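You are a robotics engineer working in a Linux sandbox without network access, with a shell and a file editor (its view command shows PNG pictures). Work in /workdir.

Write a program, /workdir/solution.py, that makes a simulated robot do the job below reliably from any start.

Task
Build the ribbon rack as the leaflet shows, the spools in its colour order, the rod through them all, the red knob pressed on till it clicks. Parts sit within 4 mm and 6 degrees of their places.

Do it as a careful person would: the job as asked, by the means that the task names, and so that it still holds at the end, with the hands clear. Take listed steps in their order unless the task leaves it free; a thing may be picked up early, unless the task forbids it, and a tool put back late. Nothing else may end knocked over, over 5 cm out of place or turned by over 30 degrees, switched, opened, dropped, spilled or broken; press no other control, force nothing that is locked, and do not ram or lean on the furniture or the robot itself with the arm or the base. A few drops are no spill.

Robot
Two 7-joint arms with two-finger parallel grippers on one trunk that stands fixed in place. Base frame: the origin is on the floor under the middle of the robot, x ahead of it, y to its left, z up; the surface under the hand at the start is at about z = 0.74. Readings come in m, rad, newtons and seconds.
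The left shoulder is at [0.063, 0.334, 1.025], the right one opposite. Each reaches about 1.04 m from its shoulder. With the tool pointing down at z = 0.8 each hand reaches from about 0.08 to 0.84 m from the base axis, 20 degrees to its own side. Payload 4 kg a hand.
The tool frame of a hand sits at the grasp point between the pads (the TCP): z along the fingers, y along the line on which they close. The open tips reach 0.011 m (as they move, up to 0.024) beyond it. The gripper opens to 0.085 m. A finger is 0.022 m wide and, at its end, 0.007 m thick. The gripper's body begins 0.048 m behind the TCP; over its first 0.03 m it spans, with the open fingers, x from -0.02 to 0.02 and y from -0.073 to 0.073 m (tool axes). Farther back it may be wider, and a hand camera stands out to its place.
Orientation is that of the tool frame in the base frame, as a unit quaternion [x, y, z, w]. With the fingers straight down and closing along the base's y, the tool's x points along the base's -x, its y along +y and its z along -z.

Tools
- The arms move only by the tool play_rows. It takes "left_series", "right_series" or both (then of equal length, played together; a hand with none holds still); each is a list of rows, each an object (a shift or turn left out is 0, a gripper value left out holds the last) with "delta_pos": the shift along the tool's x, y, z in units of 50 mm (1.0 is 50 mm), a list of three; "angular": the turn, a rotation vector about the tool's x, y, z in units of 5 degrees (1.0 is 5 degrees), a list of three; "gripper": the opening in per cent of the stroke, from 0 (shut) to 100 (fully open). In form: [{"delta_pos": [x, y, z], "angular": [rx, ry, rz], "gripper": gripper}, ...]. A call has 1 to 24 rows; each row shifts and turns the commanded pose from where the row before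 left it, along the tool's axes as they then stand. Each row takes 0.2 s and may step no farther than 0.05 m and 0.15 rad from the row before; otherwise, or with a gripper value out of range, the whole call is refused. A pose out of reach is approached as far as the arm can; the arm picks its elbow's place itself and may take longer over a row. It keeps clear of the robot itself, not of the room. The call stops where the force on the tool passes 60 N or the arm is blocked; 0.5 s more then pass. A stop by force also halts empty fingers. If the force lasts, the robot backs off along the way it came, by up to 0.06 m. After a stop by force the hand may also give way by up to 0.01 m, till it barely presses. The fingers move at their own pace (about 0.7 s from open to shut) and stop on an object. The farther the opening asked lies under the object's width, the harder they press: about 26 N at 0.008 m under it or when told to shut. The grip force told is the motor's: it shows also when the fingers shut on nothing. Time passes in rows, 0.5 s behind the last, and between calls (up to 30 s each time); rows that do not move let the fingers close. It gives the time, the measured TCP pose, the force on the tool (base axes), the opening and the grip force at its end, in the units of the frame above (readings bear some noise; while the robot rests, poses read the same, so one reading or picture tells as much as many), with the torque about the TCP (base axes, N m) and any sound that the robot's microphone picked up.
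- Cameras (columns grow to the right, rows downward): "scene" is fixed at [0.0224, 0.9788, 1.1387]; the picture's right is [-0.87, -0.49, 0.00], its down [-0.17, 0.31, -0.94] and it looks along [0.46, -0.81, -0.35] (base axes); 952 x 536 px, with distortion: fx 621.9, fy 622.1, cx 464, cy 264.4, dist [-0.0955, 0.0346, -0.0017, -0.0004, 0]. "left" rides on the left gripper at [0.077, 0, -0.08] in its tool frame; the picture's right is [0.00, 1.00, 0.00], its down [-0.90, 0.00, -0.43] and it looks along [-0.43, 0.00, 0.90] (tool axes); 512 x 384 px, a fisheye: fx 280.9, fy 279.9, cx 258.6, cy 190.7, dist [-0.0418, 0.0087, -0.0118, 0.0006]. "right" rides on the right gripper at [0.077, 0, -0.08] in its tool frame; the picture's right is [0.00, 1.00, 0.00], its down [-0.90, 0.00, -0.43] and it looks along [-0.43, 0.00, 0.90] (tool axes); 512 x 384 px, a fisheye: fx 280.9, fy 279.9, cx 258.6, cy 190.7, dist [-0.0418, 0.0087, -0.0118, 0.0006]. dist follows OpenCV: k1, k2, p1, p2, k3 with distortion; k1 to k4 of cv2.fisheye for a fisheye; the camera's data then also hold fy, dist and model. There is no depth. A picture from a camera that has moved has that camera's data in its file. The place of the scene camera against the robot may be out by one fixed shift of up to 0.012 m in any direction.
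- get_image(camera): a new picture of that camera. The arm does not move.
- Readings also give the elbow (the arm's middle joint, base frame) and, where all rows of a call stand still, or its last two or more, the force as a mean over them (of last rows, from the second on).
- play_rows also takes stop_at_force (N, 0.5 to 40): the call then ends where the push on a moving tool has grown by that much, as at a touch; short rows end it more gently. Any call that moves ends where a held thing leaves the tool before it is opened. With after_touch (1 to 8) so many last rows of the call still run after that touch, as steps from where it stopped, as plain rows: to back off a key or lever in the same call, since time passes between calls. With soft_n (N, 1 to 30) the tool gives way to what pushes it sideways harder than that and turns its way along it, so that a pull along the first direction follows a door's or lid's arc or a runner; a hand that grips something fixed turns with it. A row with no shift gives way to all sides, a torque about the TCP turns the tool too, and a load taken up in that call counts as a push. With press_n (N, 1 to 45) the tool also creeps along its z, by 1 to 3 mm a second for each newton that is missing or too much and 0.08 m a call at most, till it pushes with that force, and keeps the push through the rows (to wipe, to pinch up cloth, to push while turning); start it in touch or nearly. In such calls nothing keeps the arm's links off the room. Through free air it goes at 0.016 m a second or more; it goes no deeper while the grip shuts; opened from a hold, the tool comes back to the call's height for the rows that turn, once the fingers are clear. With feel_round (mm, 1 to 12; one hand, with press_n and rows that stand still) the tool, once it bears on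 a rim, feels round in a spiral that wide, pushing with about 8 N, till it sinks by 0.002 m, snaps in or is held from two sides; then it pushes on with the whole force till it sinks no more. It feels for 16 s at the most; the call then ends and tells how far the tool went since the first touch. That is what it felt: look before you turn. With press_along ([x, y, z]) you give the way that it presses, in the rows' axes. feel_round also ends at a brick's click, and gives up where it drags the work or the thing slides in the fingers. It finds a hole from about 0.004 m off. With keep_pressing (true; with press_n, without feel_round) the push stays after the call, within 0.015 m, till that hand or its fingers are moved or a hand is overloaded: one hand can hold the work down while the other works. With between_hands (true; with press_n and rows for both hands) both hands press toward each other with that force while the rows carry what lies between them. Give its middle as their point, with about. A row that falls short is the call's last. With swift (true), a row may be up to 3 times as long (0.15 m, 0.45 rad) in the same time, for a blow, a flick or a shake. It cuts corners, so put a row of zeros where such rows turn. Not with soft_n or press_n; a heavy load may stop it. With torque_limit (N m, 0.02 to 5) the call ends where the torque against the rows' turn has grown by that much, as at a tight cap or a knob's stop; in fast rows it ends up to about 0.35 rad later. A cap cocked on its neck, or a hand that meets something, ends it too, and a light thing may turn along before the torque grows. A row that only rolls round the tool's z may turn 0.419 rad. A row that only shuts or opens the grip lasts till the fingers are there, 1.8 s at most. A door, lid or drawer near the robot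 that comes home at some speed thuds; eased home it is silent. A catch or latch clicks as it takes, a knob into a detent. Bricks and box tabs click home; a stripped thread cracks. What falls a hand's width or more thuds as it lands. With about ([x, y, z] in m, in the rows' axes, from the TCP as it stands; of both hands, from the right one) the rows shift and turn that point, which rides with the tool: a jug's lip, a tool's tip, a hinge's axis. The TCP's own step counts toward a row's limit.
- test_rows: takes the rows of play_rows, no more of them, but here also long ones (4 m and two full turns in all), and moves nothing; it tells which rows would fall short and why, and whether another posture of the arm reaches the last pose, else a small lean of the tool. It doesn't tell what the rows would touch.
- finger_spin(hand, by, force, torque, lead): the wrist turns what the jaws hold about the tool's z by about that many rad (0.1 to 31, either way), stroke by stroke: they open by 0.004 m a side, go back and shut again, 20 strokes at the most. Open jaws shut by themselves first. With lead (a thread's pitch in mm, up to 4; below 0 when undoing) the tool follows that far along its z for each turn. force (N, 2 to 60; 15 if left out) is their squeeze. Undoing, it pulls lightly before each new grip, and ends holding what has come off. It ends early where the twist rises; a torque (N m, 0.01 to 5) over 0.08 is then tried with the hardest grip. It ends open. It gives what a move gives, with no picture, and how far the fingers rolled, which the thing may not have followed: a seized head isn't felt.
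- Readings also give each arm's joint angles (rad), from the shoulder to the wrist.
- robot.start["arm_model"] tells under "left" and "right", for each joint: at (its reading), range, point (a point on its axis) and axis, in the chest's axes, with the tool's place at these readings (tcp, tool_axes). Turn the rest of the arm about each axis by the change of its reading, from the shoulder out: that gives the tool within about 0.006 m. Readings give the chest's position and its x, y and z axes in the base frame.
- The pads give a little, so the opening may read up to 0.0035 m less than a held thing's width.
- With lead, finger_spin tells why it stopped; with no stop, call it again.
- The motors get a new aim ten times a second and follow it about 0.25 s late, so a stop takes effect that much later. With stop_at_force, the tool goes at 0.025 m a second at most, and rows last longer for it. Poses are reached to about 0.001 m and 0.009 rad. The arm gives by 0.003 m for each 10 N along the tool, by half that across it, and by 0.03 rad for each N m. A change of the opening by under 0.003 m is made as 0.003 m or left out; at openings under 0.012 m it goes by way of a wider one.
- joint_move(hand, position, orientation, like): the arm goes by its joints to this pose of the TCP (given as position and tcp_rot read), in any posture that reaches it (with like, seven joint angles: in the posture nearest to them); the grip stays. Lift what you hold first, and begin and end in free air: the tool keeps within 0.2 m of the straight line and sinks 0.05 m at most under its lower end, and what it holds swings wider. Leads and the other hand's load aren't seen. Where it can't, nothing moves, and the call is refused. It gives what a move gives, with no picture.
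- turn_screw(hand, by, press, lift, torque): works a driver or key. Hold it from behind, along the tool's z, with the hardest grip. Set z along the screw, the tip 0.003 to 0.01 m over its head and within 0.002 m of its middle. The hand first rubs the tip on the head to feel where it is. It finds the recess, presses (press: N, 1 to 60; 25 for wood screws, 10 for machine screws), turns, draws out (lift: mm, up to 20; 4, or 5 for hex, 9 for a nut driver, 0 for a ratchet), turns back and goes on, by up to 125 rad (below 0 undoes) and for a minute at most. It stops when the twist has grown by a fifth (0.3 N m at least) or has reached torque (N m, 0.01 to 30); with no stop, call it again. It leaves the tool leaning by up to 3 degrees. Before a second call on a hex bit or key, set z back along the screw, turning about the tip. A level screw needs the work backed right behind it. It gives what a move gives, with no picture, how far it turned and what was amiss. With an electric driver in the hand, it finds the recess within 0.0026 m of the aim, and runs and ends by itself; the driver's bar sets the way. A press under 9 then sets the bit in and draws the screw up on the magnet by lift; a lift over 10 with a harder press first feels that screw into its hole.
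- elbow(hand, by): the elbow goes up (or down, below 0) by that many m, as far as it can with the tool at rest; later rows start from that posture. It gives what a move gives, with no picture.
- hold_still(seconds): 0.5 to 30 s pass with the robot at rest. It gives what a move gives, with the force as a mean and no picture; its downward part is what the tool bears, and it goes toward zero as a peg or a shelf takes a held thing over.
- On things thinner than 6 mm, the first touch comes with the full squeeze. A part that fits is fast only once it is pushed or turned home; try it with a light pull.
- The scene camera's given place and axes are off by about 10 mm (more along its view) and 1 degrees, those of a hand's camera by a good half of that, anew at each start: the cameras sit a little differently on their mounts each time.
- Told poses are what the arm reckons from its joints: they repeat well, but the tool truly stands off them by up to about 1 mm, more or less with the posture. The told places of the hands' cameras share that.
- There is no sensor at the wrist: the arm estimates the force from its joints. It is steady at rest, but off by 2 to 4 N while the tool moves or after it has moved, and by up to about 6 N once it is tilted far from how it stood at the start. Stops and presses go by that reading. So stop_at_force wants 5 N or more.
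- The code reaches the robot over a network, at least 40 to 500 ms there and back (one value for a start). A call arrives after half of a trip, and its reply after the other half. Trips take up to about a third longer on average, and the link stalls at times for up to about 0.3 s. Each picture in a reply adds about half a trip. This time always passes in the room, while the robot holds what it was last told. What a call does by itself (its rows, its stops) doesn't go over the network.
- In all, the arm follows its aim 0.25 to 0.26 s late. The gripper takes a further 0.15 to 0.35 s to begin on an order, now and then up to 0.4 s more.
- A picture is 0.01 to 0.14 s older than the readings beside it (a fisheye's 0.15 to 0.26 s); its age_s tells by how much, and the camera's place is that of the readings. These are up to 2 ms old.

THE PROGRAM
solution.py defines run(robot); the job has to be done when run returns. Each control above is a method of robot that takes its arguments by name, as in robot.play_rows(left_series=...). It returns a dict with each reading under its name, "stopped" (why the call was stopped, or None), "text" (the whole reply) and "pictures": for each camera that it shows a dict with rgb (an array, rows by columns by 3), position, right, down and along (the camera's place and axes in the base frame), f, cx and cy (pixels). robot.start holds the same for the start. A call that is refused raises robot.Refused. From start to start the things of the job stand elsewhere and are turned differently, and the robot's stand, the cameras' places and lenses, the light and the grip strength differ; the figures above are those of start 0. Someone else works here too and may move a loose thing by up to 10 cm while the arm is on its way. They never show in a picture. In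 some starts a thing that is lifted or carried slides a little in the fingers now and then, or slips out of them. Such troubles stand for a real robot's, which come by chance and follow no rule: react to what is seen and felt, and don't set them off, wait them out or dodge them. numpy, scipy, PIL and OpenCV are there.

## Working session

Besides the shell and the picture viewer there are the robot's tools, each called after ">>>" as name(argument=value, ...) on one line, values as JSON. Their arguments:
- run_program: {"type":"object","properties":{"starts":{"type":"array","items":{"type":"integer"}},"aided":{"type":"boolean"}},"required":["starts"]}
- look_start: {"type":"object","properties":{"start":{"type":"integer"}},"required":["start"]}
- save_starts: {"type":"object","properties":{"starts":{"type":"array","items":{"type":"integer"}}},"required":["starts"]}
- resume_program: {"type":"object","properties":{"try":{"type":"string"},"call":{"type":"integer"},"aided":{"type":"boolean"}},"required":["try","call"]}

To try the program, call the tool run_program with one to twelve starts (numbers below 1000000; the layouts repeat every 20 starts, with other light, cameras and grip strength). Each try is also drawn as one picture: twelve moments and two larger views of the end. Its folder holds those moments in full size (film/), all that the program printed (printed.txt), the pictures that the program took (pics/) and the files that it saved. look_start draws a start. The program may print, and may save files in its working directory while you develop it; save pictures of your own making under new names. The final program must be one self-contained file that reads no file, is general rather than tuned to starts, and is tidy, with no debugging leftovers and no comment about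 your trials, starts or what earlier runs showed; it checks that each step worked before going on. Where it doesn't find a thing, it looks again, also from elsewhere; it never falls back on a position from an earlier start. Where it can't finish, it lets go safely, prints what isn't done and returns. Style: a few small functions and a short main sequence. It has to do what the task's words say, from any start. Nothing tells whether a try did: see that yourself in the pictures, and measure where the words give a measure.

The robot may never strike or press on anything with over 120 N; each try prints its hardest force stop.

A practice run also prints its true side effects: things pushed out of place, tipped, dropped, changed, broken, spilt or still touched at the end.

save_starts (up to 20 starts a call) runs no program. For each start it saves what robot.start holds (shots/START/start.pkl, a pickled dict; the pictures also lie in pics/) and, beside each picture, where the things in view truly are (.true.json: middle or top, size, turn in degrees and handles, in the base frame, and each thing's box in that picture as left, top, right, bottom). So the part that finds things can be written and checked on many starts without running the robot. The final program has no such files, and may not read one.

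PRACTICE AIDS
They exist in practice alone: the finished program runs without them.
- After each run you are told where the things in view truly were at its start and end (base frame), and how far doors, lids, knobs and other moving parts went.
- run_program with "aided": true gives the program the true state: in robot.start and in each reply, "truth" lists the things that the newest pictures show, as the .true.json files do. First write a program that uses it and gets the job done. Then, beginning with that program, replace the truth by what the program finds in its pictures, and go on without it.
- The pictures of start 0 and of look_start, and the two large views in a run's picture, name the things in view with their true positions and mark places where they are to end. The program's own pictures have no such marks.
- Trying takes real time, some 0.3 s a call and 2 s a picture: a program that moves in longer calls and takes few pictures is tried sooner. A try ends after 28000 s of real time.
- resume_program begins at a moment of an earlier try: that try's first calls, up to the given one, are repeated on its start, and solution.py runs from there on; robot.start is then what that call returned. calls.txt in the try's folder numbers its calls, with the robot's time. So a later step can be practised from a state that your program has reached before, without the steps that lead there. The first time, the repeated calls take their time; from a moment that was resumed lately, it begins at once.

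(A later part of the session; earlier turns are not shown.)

View /workdir/v/all_scene.png

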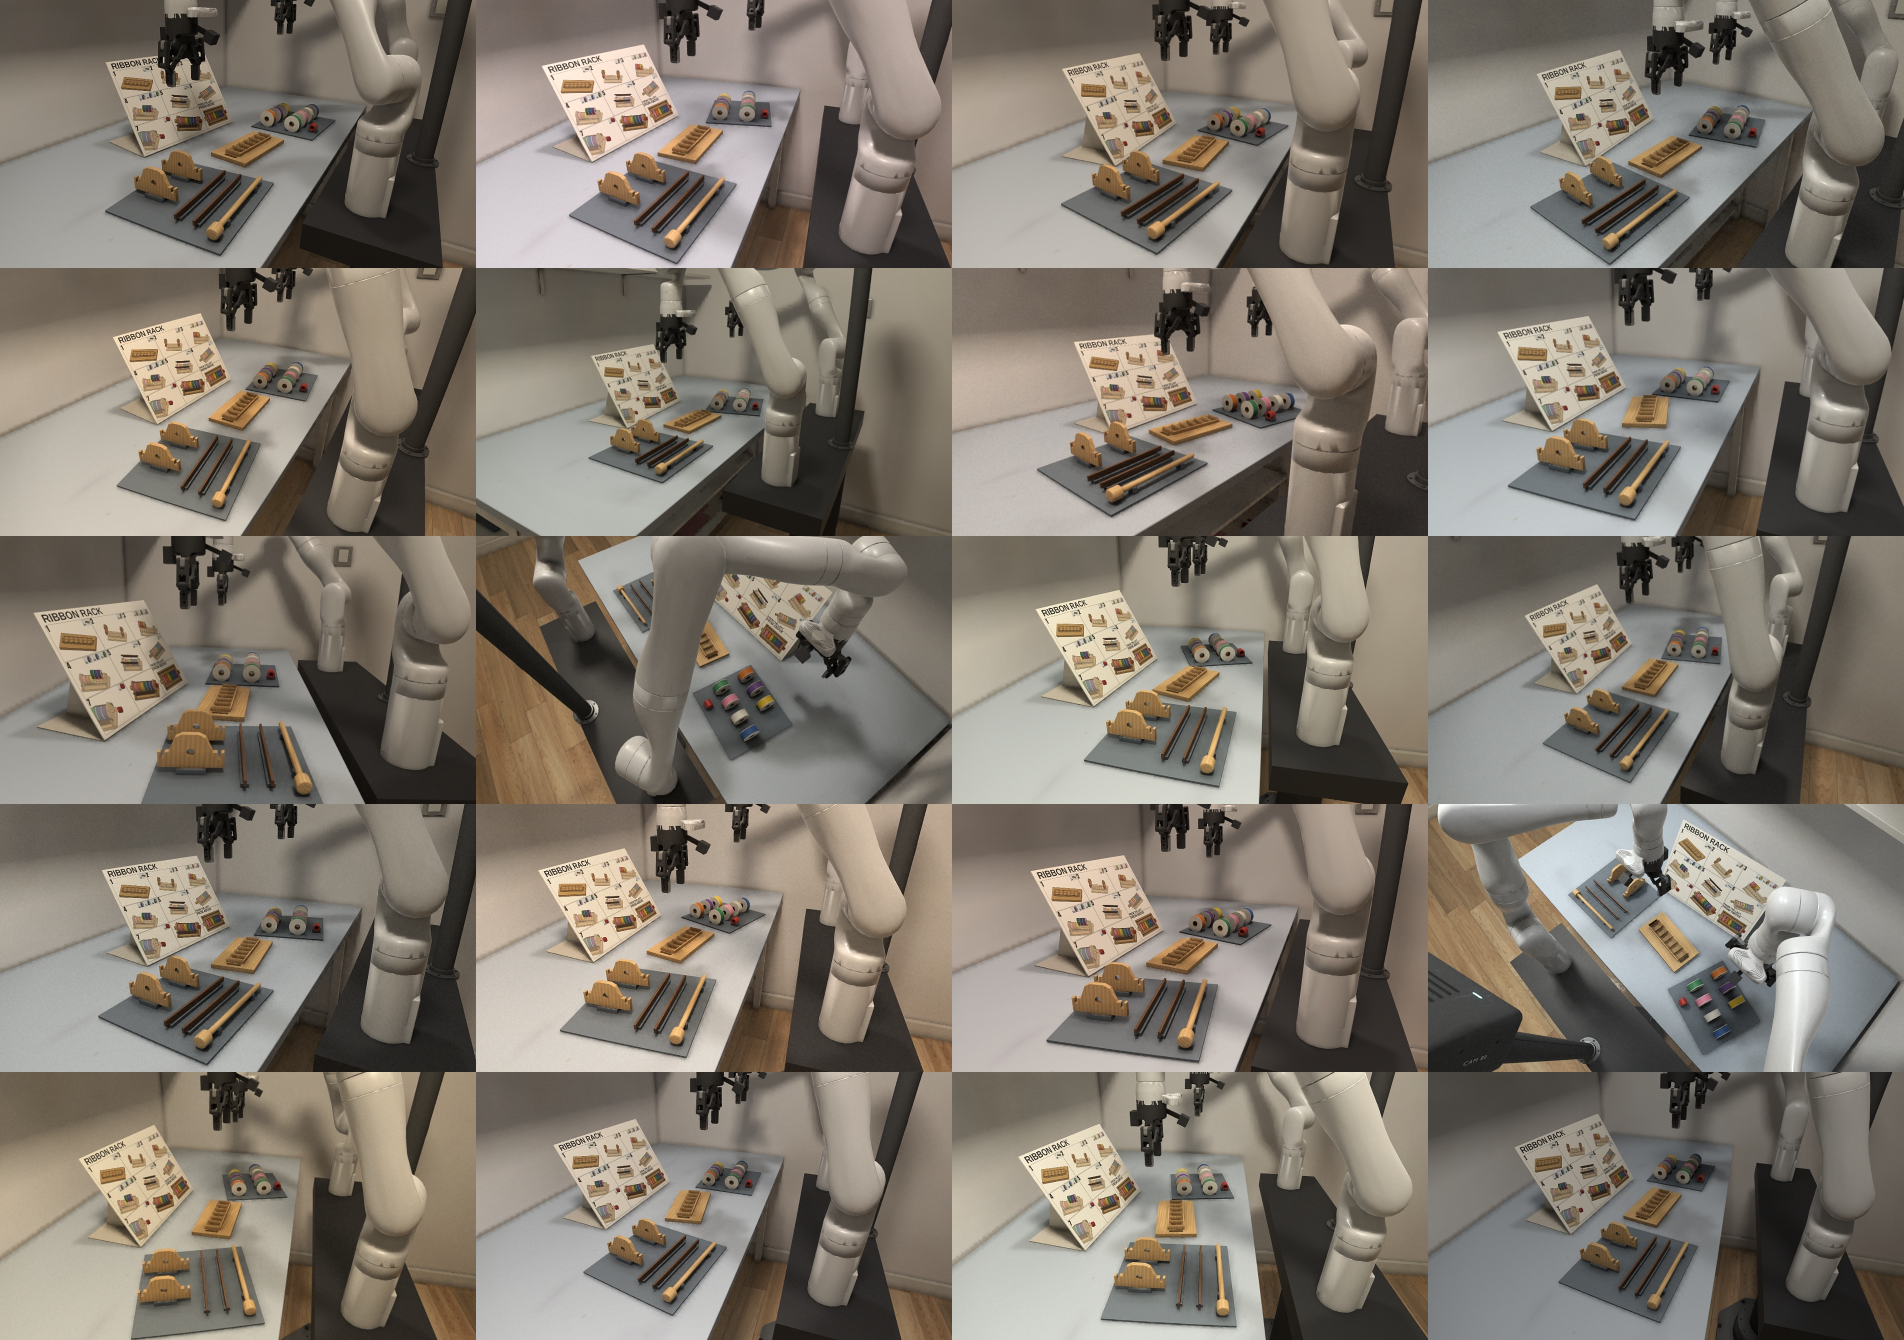

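```bash
cd /workdir && cat > lib0.py <<'E'
import numpy as np, cv2, pickle
from scipy.spatial.transform import Rotation as Rot, Slerp

DOWN = np.diag([-1.0, 1.0, -1.0])
def rz(a): return Rot.from_euler('z', a, degrees=True).as_matrix()
def ry(a): return Rot.from_euler('y', a, degrees=True).as_matrix()
def rx(a): return Rot.from_euler('x', a, degrees=True).as_matrix()
CAM_P = np.array([0.077,0,-0.08]); CAM_A=np.array([-0.431,0,0.902])

class Bot:
    def __init__(s, robot):
        s.r=robot; s.last=dict(robot.start); s.shots=[]
    def upd(s,r):
        s.last.update(r); return r
    def pose(s,h):
        return np.array(s.last[h+'_position']), Rot.from_quat(s.last[h+'_tcp_rot']).as_matrix()
    def rows(s,h,p1,R1,grip=None,step=0.045,ang=0.14,n=None):
        p,R=s.pose(h)
        rv=Rot.from_matrix(R.T@R1).as_rotvec()
        n=n or int(max(1,np.ceil(np.linalg.norm(p1-p)/step),np.ceil(np.linalg.norm(rv)/ang)))
        out=[]
        for i in range(n):
            Ri=R@Rot.from_rotvec(rv*i/n).as_matrix()
            row={'delta_pos':(Ri.T@(p1-p)/n/0.05).tolist(),'angular':(np.degrees(rv)/n/5).tolist()}
            if grip is not None: row['gripper']=grip
            out.append(row)
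        return out
    def move(s,h,p1,R1=None,grip=None,step=0.045,**kw):
        if R1 is None: R1=s.pose(h)[1]
        rows=s.rows(h,np.array(p1,float),R1,grip,step)
        for i in range(0,len(rows),24):
            r=s.upd(s.r.play_rows(**{h+'_series':rows[i:i+24]},**kw))
            if r['stopped']: print('STOP',r['stopped']); break
        p,R=s.pose(h)
        print(h,'at',p,'err',np.round((p-p1)*1000,1),np.round(np.degrees(Rot.from_matrix(R1.T@R).as_rotvec()),2),'F',r[h+'_contact_force'],'w',r[h+'_grip_width'],'t',r['clock'],list(r.get('pictures',{})))
        return r
    def look(s,h,target,R,dist):
        p=np.array(target)-R@CAM_A*dist-R@CAM_P
        s.move(h,p,R)
        return s.snap(h)
    def snap(s,h):
        r=s.r.get_image(camera=h); s.shots.append((h,r,dict(s.last,pictures=None)))
        return r
    def save(s): pickle.dump(s.shots,open('shots.pkl','wb'))
E
cat lib0.py > solution.py; cat >> solution.py <<'E'
def run(robot):
    b=Bot(robot)
    print([m for m in dir(robot) if not m.startswith('_')])
    b.move('right',[0.40,-0.25,1.05],DOWN)
    print(b.last['text'])
    c=np.array([0.70,0.186,0.873]); Y=rz(-8)
    R=Y@ry(-45)@DOWN
    b.move('left',[0.48,0.3,1.08],DOWN)
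    r=b.look('left',c+[0.03,0,0.07],R,0.33)
    print(r['text'], r.keys())
    up=Y@np.array([0.45,0,0.89])
    for v in (0.10,0.02,-0.06):
        for u in (0.135,0,-0.135):
            b.look('left',c+up*v+Y@np.array([0,u,0]),R,0.19)
    b.move('left',[0.45,0.2,1.0],DOWN)
    b.save()
E
```

```text
(no output)
```

>>> run_program(starts=[0], aided=true)

```text
start 0: the program ran to its end; ended at 30 s after 23 calls; force stops 0; side effects: none; picture: runs/002_start0/film.png
truly, at the start (base frame, m): ribbon rack base middle [0.428, 0.185, 0.754], turned -97.0 degrees; rack end middle [0.475, 0.55, 0.784], turned -86.0 degrees; guide bar middle [0.386, 0.494, 0.757], turned -86.0 degrees; rack end middle [0.482, 0.45, 0.784], turned -86.0 degrees; guide bar middle [0.343, 0.491, 0.757], turned -86.0 degrees; pink ribbon spool middle [0.362, -0.092, 0.775], turned 176.0 degrees; orange ribbon spool middle [0.466, -0.039, 0.775], turned 176.0 degrees; yellow ribbon spool middle [0.458, -0.158, 0.775], turned 176.0 degrees; green ribbon spool middle [0.366, -0.032, 0.775], turned 176.0 degrees; blue ribbon spool middle [0.354, -0.211, 0.775], turned 176.0 degrees; purple ribbon spool middle [0.462, -0.098, 0.775], turned 176.0 degrees; spool rod middle [0.295, 0.487, 0.764], turned -100.0 degrees; red end knob middle [0.299, -0.057, 0.765], turned 86.0 degrees; rack parts board middle [0.406, 0.495, 0.75], turned -86.0 degrees; white ribbon spool middle [0.358, -0.151, 0.775], turned 176.0 degrees; ribbon rack leaflet middle [0.726, 0.182, 0.873], turned -98.0 degrees
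truly, at the end (base frame, m): ribbon rack base middle [0.428, 0.185, 0.754], turned -97.0 degrees; rack end middle [0.475, 0.55, 0.784], turned -86.0 degrees; guide bar middle [0.386, 0.494, 0.757], turned -86.0 degrees; rack end middle [0.482, 0.45, 0.784], turned -86.0 degrees; guide bar middle [0.343, 0.491, 0.757], turned -86.0 degrees; pink ribbon spool middle [0.362, -0.092, 0.775], turned 176.0 degrees; orange ribbon spool middle [0.466, -0.039, 0.775], turned 176.0 degrees; yellow ribbon spool middle [0.458, -0.158, 0.775], turned 176.0 degrees; green ribbon spool middle [0.366, -0.032, 0.775], turned 176.0 degrees; blue ribbon spool middle [0.354, -0.211, 0.775], turned 176.0 degrees; purple ribbon spool middle [0.462, -0.098, 0.775], turned 176.0 degrees; spool rod middle [0.295, 0.487, 0.764], turned -100.0 degrees; red end knob middle [0.299, -0.057, 0.765], turned 86.0 degrees; white ribbon spool middle [0.358, -0.151, 0.775], turned 176.0 degrees; ribbon rack leaflet middle [0.726, 0.182, 0.873], turned -98.0 degrees; ribbon spool board middle [0.389, -0.123, 0.75], turned -94.0 degrees
['Refused', 'start']
right at [ 0.3991 -0.2503  1.0502] err [-0.9 -0.3  0.2] [-0.11 -0.11  0.11] F [0.1, 0.4, -0.4] w 0.0853 t 1.6 []
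clock: 1.6
left_position: [0.5036, 0.3982, 0.9894]
left_tcp_rot: [0.0, 1.0, 0.0, 0.001]
left_contact_force: [-0.6, 0.0, -0.1]
left_wrist_torque: [0.02, -0.12, -0.05]
left_grip_width: 0.0853
left_finger_force: 0.1
left_joint angles: [0.599, 0.611, 1.25, 1.599, -0.59, 1.365, -2.419]
left_elbow: [0.2691, 0.1991, 1.3661]
right_position: [0.3991, -0.2503, 1.0502]
right_tcp_rot: [0.001, 1.0, 0.001, 0.001]
right_contact_force: [0.1, 0.4, -0.4]
right_wrist_torque: [-0.14, 0.16, -0.06]
right_grip_width: 0.0853
right_finger_force: 0.1
right_joint angles: [-0.215, 0.134, -0.503, 1.719, 0.066, 1.302, 2.838]
right_elbow: [0.111, -0.347, 1.442]
right joints allow a turn about the tool's z of: [5.934, -0.175]
chest position: [-0.0001, 0.0001, 1.0248]
chest axes: [[1.0, -0.0001, 0.0], [0.0001, 1.0, 0.0], [0.0, 0.0, 1.0]]
left at [0.4797 0.3006 1.0807] err [-0.3  0.6  0.7] [-0.11 -0.34 -0.11] F [0.1, 0.8, -0.7] w 0.0853 t 3.2 []
left at [0.5313 0.2137 1.0509] err [-0.6 -0.1  0.1] [ 0.44  0.59 -0.01] F [-1.1, 0.7, -0.1] w 0.0853 t 5.2 []
taken dict_keys(['stopped', 'text', 'taken', 'truth', 'pictures'])
left at [0.6963 0.3232 1.0234] err [0.4 0.3 0.2] [-0.46  0.01  0.01] F [-1.5, 0.3, -0.9] w 0.0853 t 7.5 []
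left at [0.677  0.1899 1.0228] err [-0.2  0.7 -0.4] [-0.25 -0.   -0.08] F [-0.6, 0.6, 0.0] w 0.0853 t 9.4 []
left at [0.657  0.0545 1.0241] err [-1.4 -1.   0.9] [ 0.16 -0.06  0.01] F [-0.2, 0.6, -1.0] w 0.0853 t 11.5 []
left at [0.6616 0.3291 0.9514] err [ 1.3  1.2 -0.6] [ 0.42 -0.07  0.02] F [-0.8, -1.0, -1.5] w 0.0853 t 14.1 []
left at [0.6415 0.1933 0.9515] err [-0.  -0.9 -0.5] [-0.04 -0.17 -0.16] F [-0.2, 0.6, -0.9] w 0.0853 t 16.3 []
left at [0.6235 0.0608 0.9519] err [ 0.8  0.3 -0.1] [-0.29  0.22  0.06] F [0.0, 1.1, 0.2] w 0.0853 t 18.3 []
left at [0.6255 0.3332 0.8798] err [ 0.9  0.3 -1. ] [ 0.29 -0.16  0.33] F [-0.8, 1.3, -0.3] w 0.0853 t 21.1 []
left at [0.6061 0.1999 0.8813] err [0.2 0.7 0.5] [-0.28 -0.17 -0.43] F [-1.8, -0.6, -1.6] w 0.0853 t 23.8 []
left at [0.5861 0.0641 0.8809] err [-1.  -1.4  0.1] [0.15 0.1  0.25] F [-1.4, 0.4, -0.1] w 0.0853 t 25.8 []
left at [0.4506 0.2021 1.0007] err [0.6 2.1 0.7] [0.11 0.11 0.  ] F [-0.1, -0.3, -1.4] w 0.0853 t 29.6 []
```

```bash
cd /workdir && ls runs/002_start0 runs/002_start0/pics; cat runs/002_start0/calls.txt | head -5; cat > mont.py <<'E'
import sys,cv2,glob,numpy as np
def mont(ims,cols,out,scale=1):
    ims=[cv2.resize(i,None,fx=scale,fy=scale,interpolation=cv2.INTER_CUBIC if scale>1 else cv2.INTER_AREA) for i in ims]
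    h=max(i.shape[0] for i in ims); w=max(i.shape[1] for i in ims)
    ims=[cv2.copyMakeBorder(i,0,h-i.shape[0],0,w-i.shape[1],0) for i in ims]
    while len(ims)%cols: ims.append(ims[0]*0)
    cv2.imwrite(out,np.vstack([np.hstack(ims[i:i+cols]) for i in range(0,len(ims),cols)]))
if __name__=='__main__':
    d=sys.argv[1]; idx=eval(sys.argv[2]); cols=int(sys.argv[3]); sc=float(sys.argv[4]); rot=len(sys.argv)>5
    fs=sorted(glob.glob(d+'/pics/*.png'))
    ims=[cv2.imread(fs[i]) for i in idx]
    print([fs[i].split('/')[-1] for i in idx])
    if rot: ims=[i[::-1,::-1].copy() for i in ims]
    mont(ims,cols,'v/m.png',sc)
E
python3 mont.py runs/002_start0 "range(-9,0)" 3 1.25 r
```

```text
runs/002_start0:
calls.txt
film
film.png
pics
printed.txt
shots.pkl
solution.py

runs/002_start0/pics:
000_left.json
000_left.png
000_right.json
000_right.png
000_scene.json
000_scene.png
005_left.json
005_left.png
007_left.json
007_left.png
009_left.json
009_left.png
012_left.json
012_left.png
014_left.json
014_left.png
016_left.json
016_left.png
019_left.json
019_left.png
021_left.json
021_left.png
024_left.json
024_left.png
026_left.json
026_left.png
1 1.6 s play_rows
2 3.2 s play_rows
3 5.2 s play_rows
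4 5.4 s get_image
5 7.5 s play_rows
['007_left.png', '009_left.png', '012_left.png', '014_left.png', '016_left.png', '019_left.png', '021_left.png', '024_left.png', '026_left.png']
```

View /workdir/v/m.png

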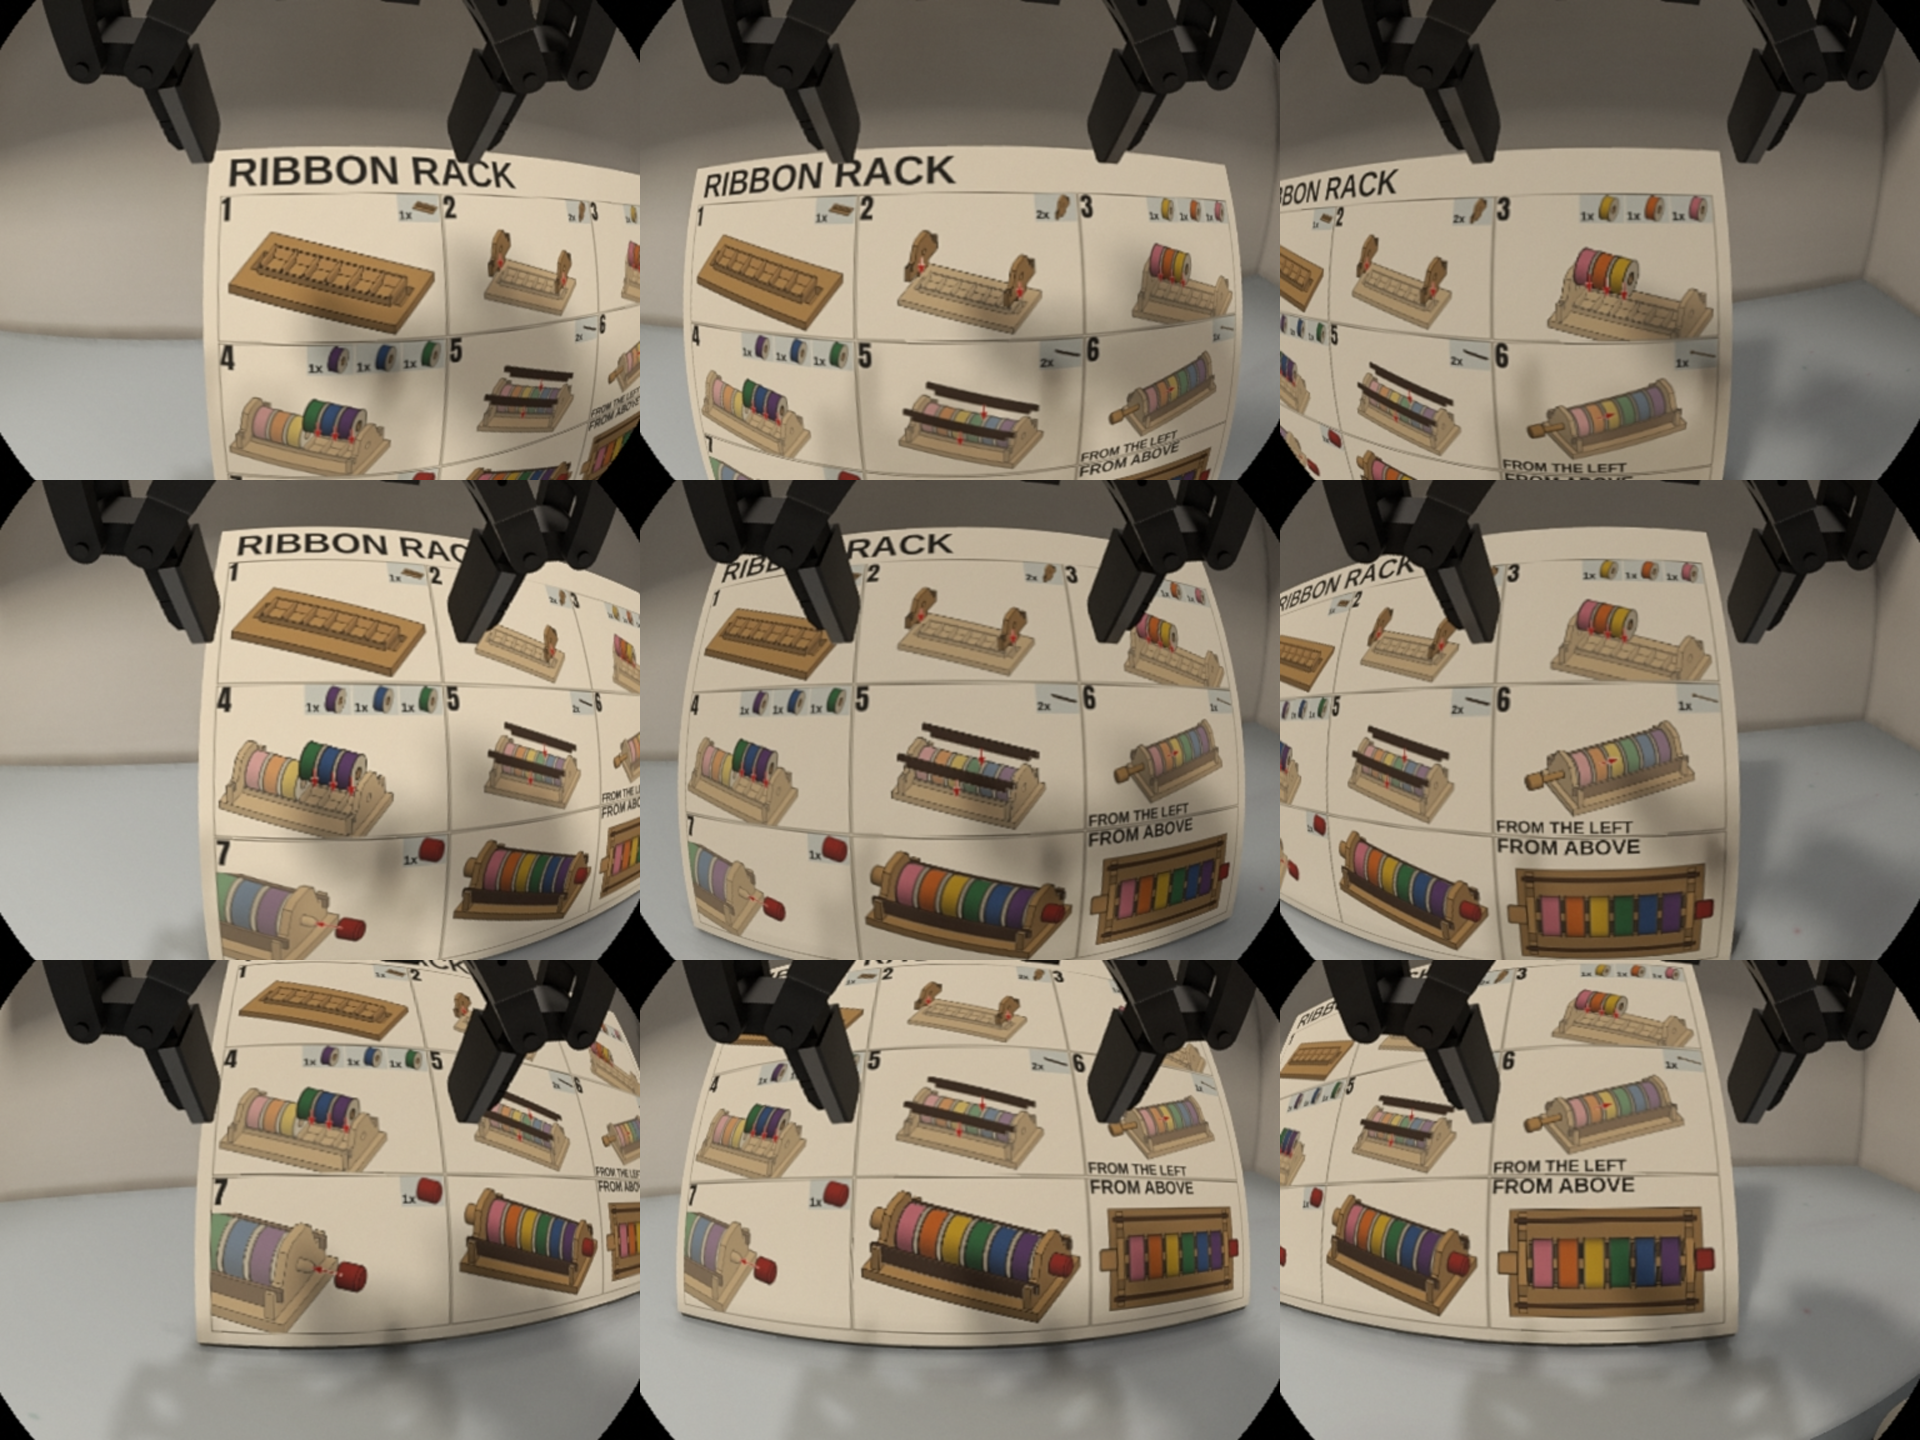

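```bash
cd /workdir && cat > geo.py <<'E'
import numpy as np, cv2
def proj(pic,P):
    P=np.atleast_2d(np.array(P,float))-pic['position']
    X=P@pic['right'];Y=P@pic['down'];Z=P@pic['along']
    k=pic['dist']
    if pic['model']=='fisheye':
        r=np.hypot(X,Y)+1e-12; t=np.arctan2(r,Z); td=t*(1+k[0]*t**2+k[1]*t**4+k[2]*t**6+k[3]*t**8)
        x=X/r*td;y=Y/r*td
    else:
        a=X/Z;b=Y/Z;r2=a*a+b*b;s=1+k[0]*r2+k[1]*r2**2+k[4]*r2**3
        x=a*s+2*k[2]*a*b+k[3]*(r2+2*a*a);y=b*s+k[2]*(r2+2*b*b)+2*k[3]*a*b
    return np.stack([pic['f']*x+pic['cx'],pic['fy']*y+pic['cy']],-1)
def plane_view(pic,o,u,v,hu,hv,res):
    a=np.arange(-hu,hu+1e-9,res);b=np.arange(-hv,hv+1e-9,res)
    A,B=np.meshgrid(a,b)
    P=np.array(o)+A[...,None]*np.array(u)+B[...,None]*np.array(v)
    uv=proj(pic,P.reshape(-1,3)).reshape(A.shape+(2,)).astype(np.float32)
    return cv2.remap(pic['rgb'][...,::-1].copy(),uv[...,0],uv[...,1],cv2.INTER_CUBIC)
def ray(pic,uv):
    uv=np.atleast_2d(np.array(uv,float))
    x=(uv[:,0]-pic['cx'])/pic['f'];y=(uv[:,1]-pic['cy'])/pic['fy'];k=pic['dist']
    td=np.hypot(x,y)+1e-12;t=td.copy()
    for _ in range(20): t=td/(1+k[0]*t**2+k[1]*t**4+k[2]*t**6+k[3]*t**8)
    d=np.stack([x/td*np.sin(t),y/td*np.sin(t),np.cos(t)],1)
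    return d@np.array([pic['right'],pic['down'],pic['along']])
E
python3 - <<'E'
import pickle,json,numpy as np,cv2
from geo import *; from mont import mont; from lib0 import *
ims=[]
for i in range(20):
    s=pickle.load(open(f'shots/{i}/start.pkl','rb'))
    T={}
    for c in ['scene','left','right']:
        for t in json.load(open(f'shots/{i}/pics/000_{c}.true.json'))['things']: T[t['name']]=t
    b=T['ribbon rack base']
    t=T.get('ribbon rack leaflet',dict(centre=[b['centre'][0]+0.28,b['centre'][1],0.873],yaw=-90))
    Y=rz(t['yaw']+90); up=Y@np.array([0.45,0,0.89])
    o=np.array(t['centre'])+Y@np.array([-0.026,-0.07,0])-up*0.09
    ims.append(plane_view(s['pictures']['scene'],o,Y@np.array([0,-1,0]),-up,0.19,0.07,0.001))
mont(ims,4,'v/m.png')
E
cat lib0.py > solution.py; cat >> solution.py <<'E'
def run(robot):
    b=Bot(robot)
    b.move('right',[0.40,-0.25,1.05],DOWN)
    def around(h,c,yaw,views):
        for (dy,pitch,d,off) in views:
            R=rz(yaw+dy)@ry(-pitch)@DOWN
            b.look(h,np.array(c)+rz(yaw)@np.array(off),R,d)
    B=[0.428,0.185,0.755]
    around('left',B,-7,[(0,-25,0.2,[0,0,0]),(0,-20,0.16,[0,0.08,0]),(0,-20,0.16,[0,-0.08,0]),(0,20,0.17,[0,0,0]),(0,0,0.25,[0,0,0]),(-90,0,0.25,[0,0,0]),(-90,15,0.16,[0,0.06,0]),(-90,-20,0.16,[0,0.08,0])])
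    b.move('left',[0.43,0.3,0.95])
    around('left',[0.475,0.55,0.784],4,[(-90,0,0.25,[0,0,0]),(-90,30,0.19,[0,0,0]),(-90,45,0.17,[0,0,0]),(-90,-20,0.2,[0,0,0]),(0,-20,0.2,[0,0,0]),(0,20,0.2,[0,0,0])])
    around('left',[0.343,0.491,0.757],4,[(0,-25,0.2,[0,0,0]),(0,25,0.17,[0,0.07,0]),(0,25,0.17,[0,-0.07,0]),(0,-20,0.16,[-0.02,-0.09,0]),(0,-20,0.16,[-0.02,0.09,0]),(-90,0,0.2,[-0.02,0.09,0]),(-90,25,0.16,[-0.02,0.09,0])])
    b.move('left',[0.43,0.4,0.98],DOWN)
    around('right',[0.33,-0.07,0.765],-4,[(0,-25,0.2,[0,0,0]),(0,20,0.18,[0,0,0]),(45,0,0.2,[0,0,0]),(90,20,0.18,[0,0,0]),(90,25,0.18,[0,-0.12,0])])
    b.move('right',[0.40,-0.25,1.05],DOWN)
    b.save()
E
```

```text
(no output)
```

View /workdir/v/m.png

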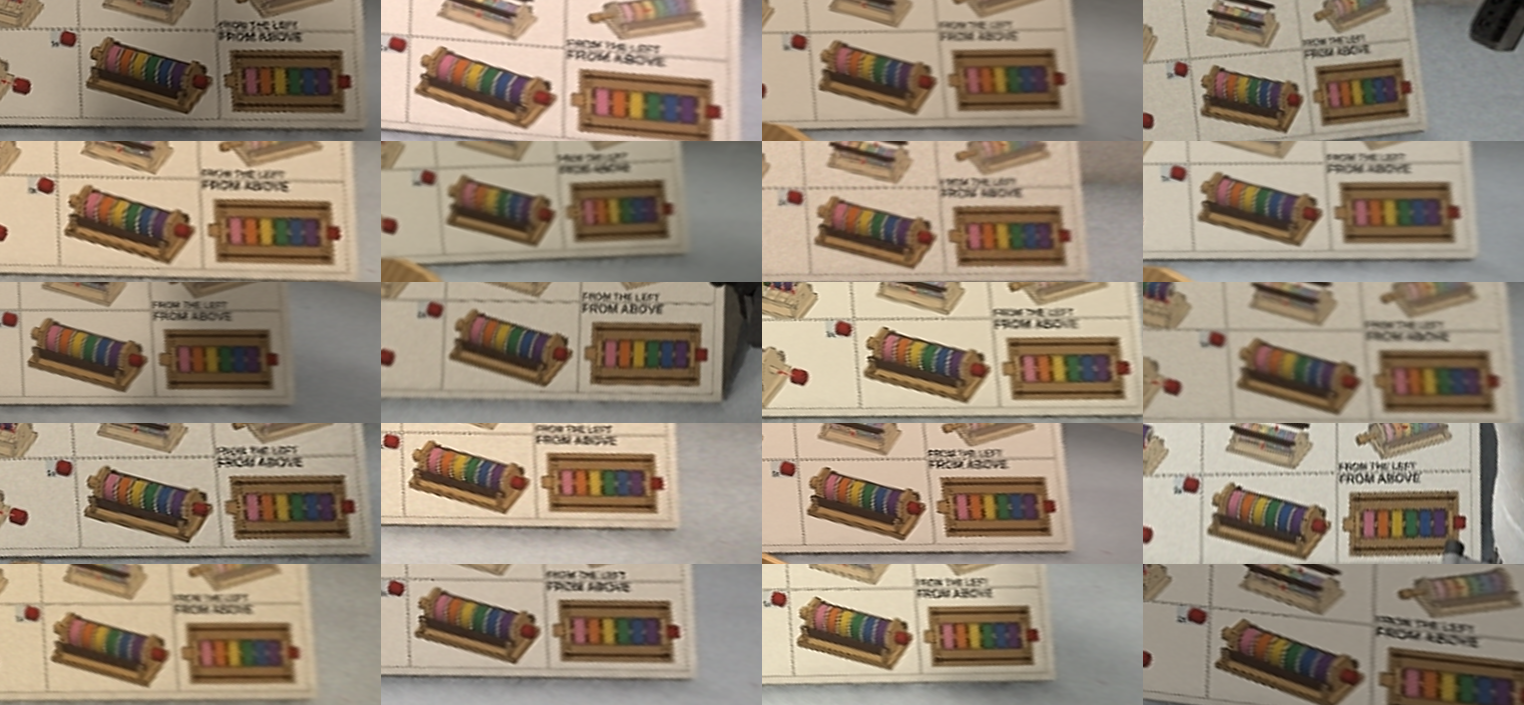

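>>> run_program(starts=[0], aided=true)

```text
start 0: the program ran to its end; ended at 76 s after 56 calls; force stops 0; side effects: none; picture: runs/003_start0/film.png
truly, at the start (base frame, m): ribbon rack base middle [0.428, 0.185, 0.754], turned -97.0 degrees; rack end middle [0.475, 0.55, 0.784], turned -86.0 degrees; guide bar middle [0.386, 0.494, 0.757], turned -86.0 degrees; rack end middle [0.482, 0.45, 0.784], turned -86.0 degrees; guide bar middle [0.343, 0.491, 0.757], turned -86.0 degrees; pink ribbon spool middle [0.362, -0.092, 0.775], turned 176.0 degrees; orange ribbon spool middle [0.466, -0.039, 0.775], turned 176.0 degrees; yellow ribbon spool middle [0.458, -0.158, 0.775], turned 176.0 degrees; green ribbon spool middle [0.366, -0.032, 0.775], turned 176.0 degrees; blue ribbon spool middle [0.354, -0.211, 0.775], turned 176.0 degrees; purple ribbon spool middle [0.462, -0.098, 0.775], turned 176.0 degrees; spool rod middle [0.295, 0.487, 0.764], turned -100.0 degrees; red end knob middle [0.299, -0.057, 0.765], turned 86.0 degrees; rack parts board middle [0.406, 0.495, 0.75], turned -86.0 degrees; white ribbon spool middle [0.358, -0.151, 0.775], turned 176.0 degrees; ribbon rack leaflet middle [0.726, 0.182, 0.873], turned -98.0 degrees
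truly, at the end (base frame, m): ribbon rack base middle [0.428, 0.185, 0.754], turned -97.0 degrees; rack end middle [0.475, 0.55, 0.784], turned -86.0 degrees; guide bar middle [0.386, 0.494, 0.757], turned -86.0 degrees; rack end middle [0.482, 0.45, 0.784], turned -86.0 degrees; guide bar middle [0.343, 0.491, 0.757], turned -86.0 degrees; pink ribbon spool middle [0.362, -0.092, 0.775], turned 176.0 degrees; orange ribbon spool middle [0.466, -0.039, 0.775], turned 176.0 degrees; yellow ribbon spool middle [0.458, -0.158, 0.775], turned 176.0 degrees; green ribbon spool middle [0.366, -0.032, 0.775], turned 176.0 degrees; blue ribbon spool middle [0.354, -0.211, 0.775], turned 176.0 degrees; purple ribbon spool middle [0.462, -0.098, 0.775], turned 176.0 degrees; spool rod middle [0.295, 0.487, 0.764], turned -100.0 degrees; red end knob middle [0.299, -0.057, 0.765], turned 86.0 degrees; white ribbon spool middle [0.358, -0.151, 0.775], turned 176.0 degrees; ribbon spool board middle [0.389, -0.123, 0.75], turned -94.0 degrees; rack parts board middle [0.406, 0.495, 0.75], turned -86.0 degrees
4735 0.5797 0.9302] err [ 0.6 -1.   0.7] [0.07 0.41 0.11] F [-0.9, 0.4, -0.4] w 0.0853 t 24.1 []
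left at [0.4714 0.5993 0.8606] err [-0.1 -0.5 -0.1] [0.25 0.16 0.08] F [-1.6, 0.0, 1.6] w 0.0853 t 26.2 []
left at [0.4719 0.5999 0.8389] err [0.3 0.8 0.4] [-0.18 -0.3   0.21] F [-1.6, -0.2, 0.4] w 0.0853 t 27.9 []
left at [0.4771 0.5252 0.8809] err [ 0.3  0.8 -0.6] [ 0.53  0.14 -0.02] F [0.6, 1.1, 0.2] w 0.0853 t 31.6 []
left at [0.4998 0.5525 0.8818] err [-0.8  0.7  0.3] [ 0.37 -0.05 -0.13] F [-1.2, -1.3, -0.3] w 0.0853 t 35.3 []
left at [0.4324 0.547  0.8753] err [ 0.3 -0.   0.1] [-0.15 -0.18  0.42] F [1.0, 0.0, -1.7] w 0.0853 t 37.4 []
left at [0.3767 0.4931 0.8524] err [-0.3 -0.3  0.5] [-0.07 -0.16 -0.48] F [0.5, 1.1, -0.5] w 0.0853 t 39.8 []
left at [0.3119 0.5591 0.8241] err [ 1.3  0.2 -0.9] [ 0.45 -0.06  0.14] F [-0.1, -0.2, -1.3] w 0.0853 t 42.7 []
left at [0.3139 0.5333 0.8255] err [ -6.4 114.1   0.5] [ 0.29  0.05 -0.05] F [-0.4, -0.3, -0.3] w 0.0853 t 45.2 []
left at [0.3577 0.4018 0.8136] err [-1.1 -0.1 -1.1] [-0.45  0.15 -0.15] F [-0.4, -0.1, -0.1] w 0.0853 t 48.7 []
left at [0.3475 0.58   0.8143] err [ 1.2 -1.4 -0.4] [0.32 0.18 0.1 ] F [-0.2, 0.5, 0.0] w 0.0853 t 51.6 []
left at [0.3157 0.5891 0.8561] err [-0.4  0.5 -1.3] [-0.41  0.07  0.11] F [-0.3, -0.4, -0.6] w 0.0853 t 55.9 []
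left at [0.3153 0.5996 0.8191] err [-0.1  0.4  0.4] [ 0.08 -0.18  0.08] F [-0.6, -0.1, -0.1] w 0.0853 t 57.8 []
left at [0.4307 0.3993 0.9796] err [ 0.7 -0.7 -0.4] [-0.11  0.11  0.  ] F [-0.7, -0.3, -1.1] w 0.0853 t 61.6 []
right at [ 0.3633 -0.0728  0.8599] err [-0.7 -0.4  0. ] [ 0.13  0.43 -0.21] F [0.2, 0.4, -0.6] w 0.0853 t 63.9 []
right at [ 0.3011 -0.0682  0.8419] err [-0.3 -0.2 -0.3] [ 0.02 -0.05  0.19] F [-0.8, -1.1, -2.1] w 0.0853 t 66.5 []
right at [ 0.3233 -0.0754  0.8662] err [0.2 0.6 0.8] [ 0.04 -0.11  0.04] F [-0.2, -0.8, -1.2] w 0.0853 t 69.0 []
right at [ 0.3281 -0.0993  0.8421] err [ 0.1 -0.7 -0.1] [ 0.08 -0.22 -0.14] F [-1.0, 0.3, -0.3] w 0.0853 t 71.6 []
STOP stopped in row 3 (right hand): the arm was blocked (upper arm on something outside); the commanded pose is now the measured one
right at [ 0.3222 -0.139   0.8417] err [ 3.  86.   2.3] [-0.12  3.95 -0.93] F [-1.5, -1.1, -0.4] w 0.0853 t 74.1 []
STOP stopped in row 4 (right hand): the arm was blocked (upper arm on something outside); the commanded pose is now the measured one
right at [ 0.3328 -0.1531  0.8818] err [ -67.2   96.9 -168.2] [-13.28 -14.02 -71.32] F [-1.8, -0.7, -0.4] w 0.0853 t 76.0 []
```

```bash
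cd /workdir && python3 mont.py runs/003_start0 "range(3,11)" 3 1.25 r; cp v/m.png v/m1.png;  python3 mont.py runs/003_start0 "range(11,17)" 3 1.25 r; cp v/m.png v/m2.png
```

```text
['003_left.png', '006_left.png', '008_left.png', '010_left.png', '013_left.png', '015_left.png', '018_left.png', '020_left.png']
['024_left.png', '026_left.png', '028_left.png', '031_left.png', '033_left.png', '036_left.png']
```

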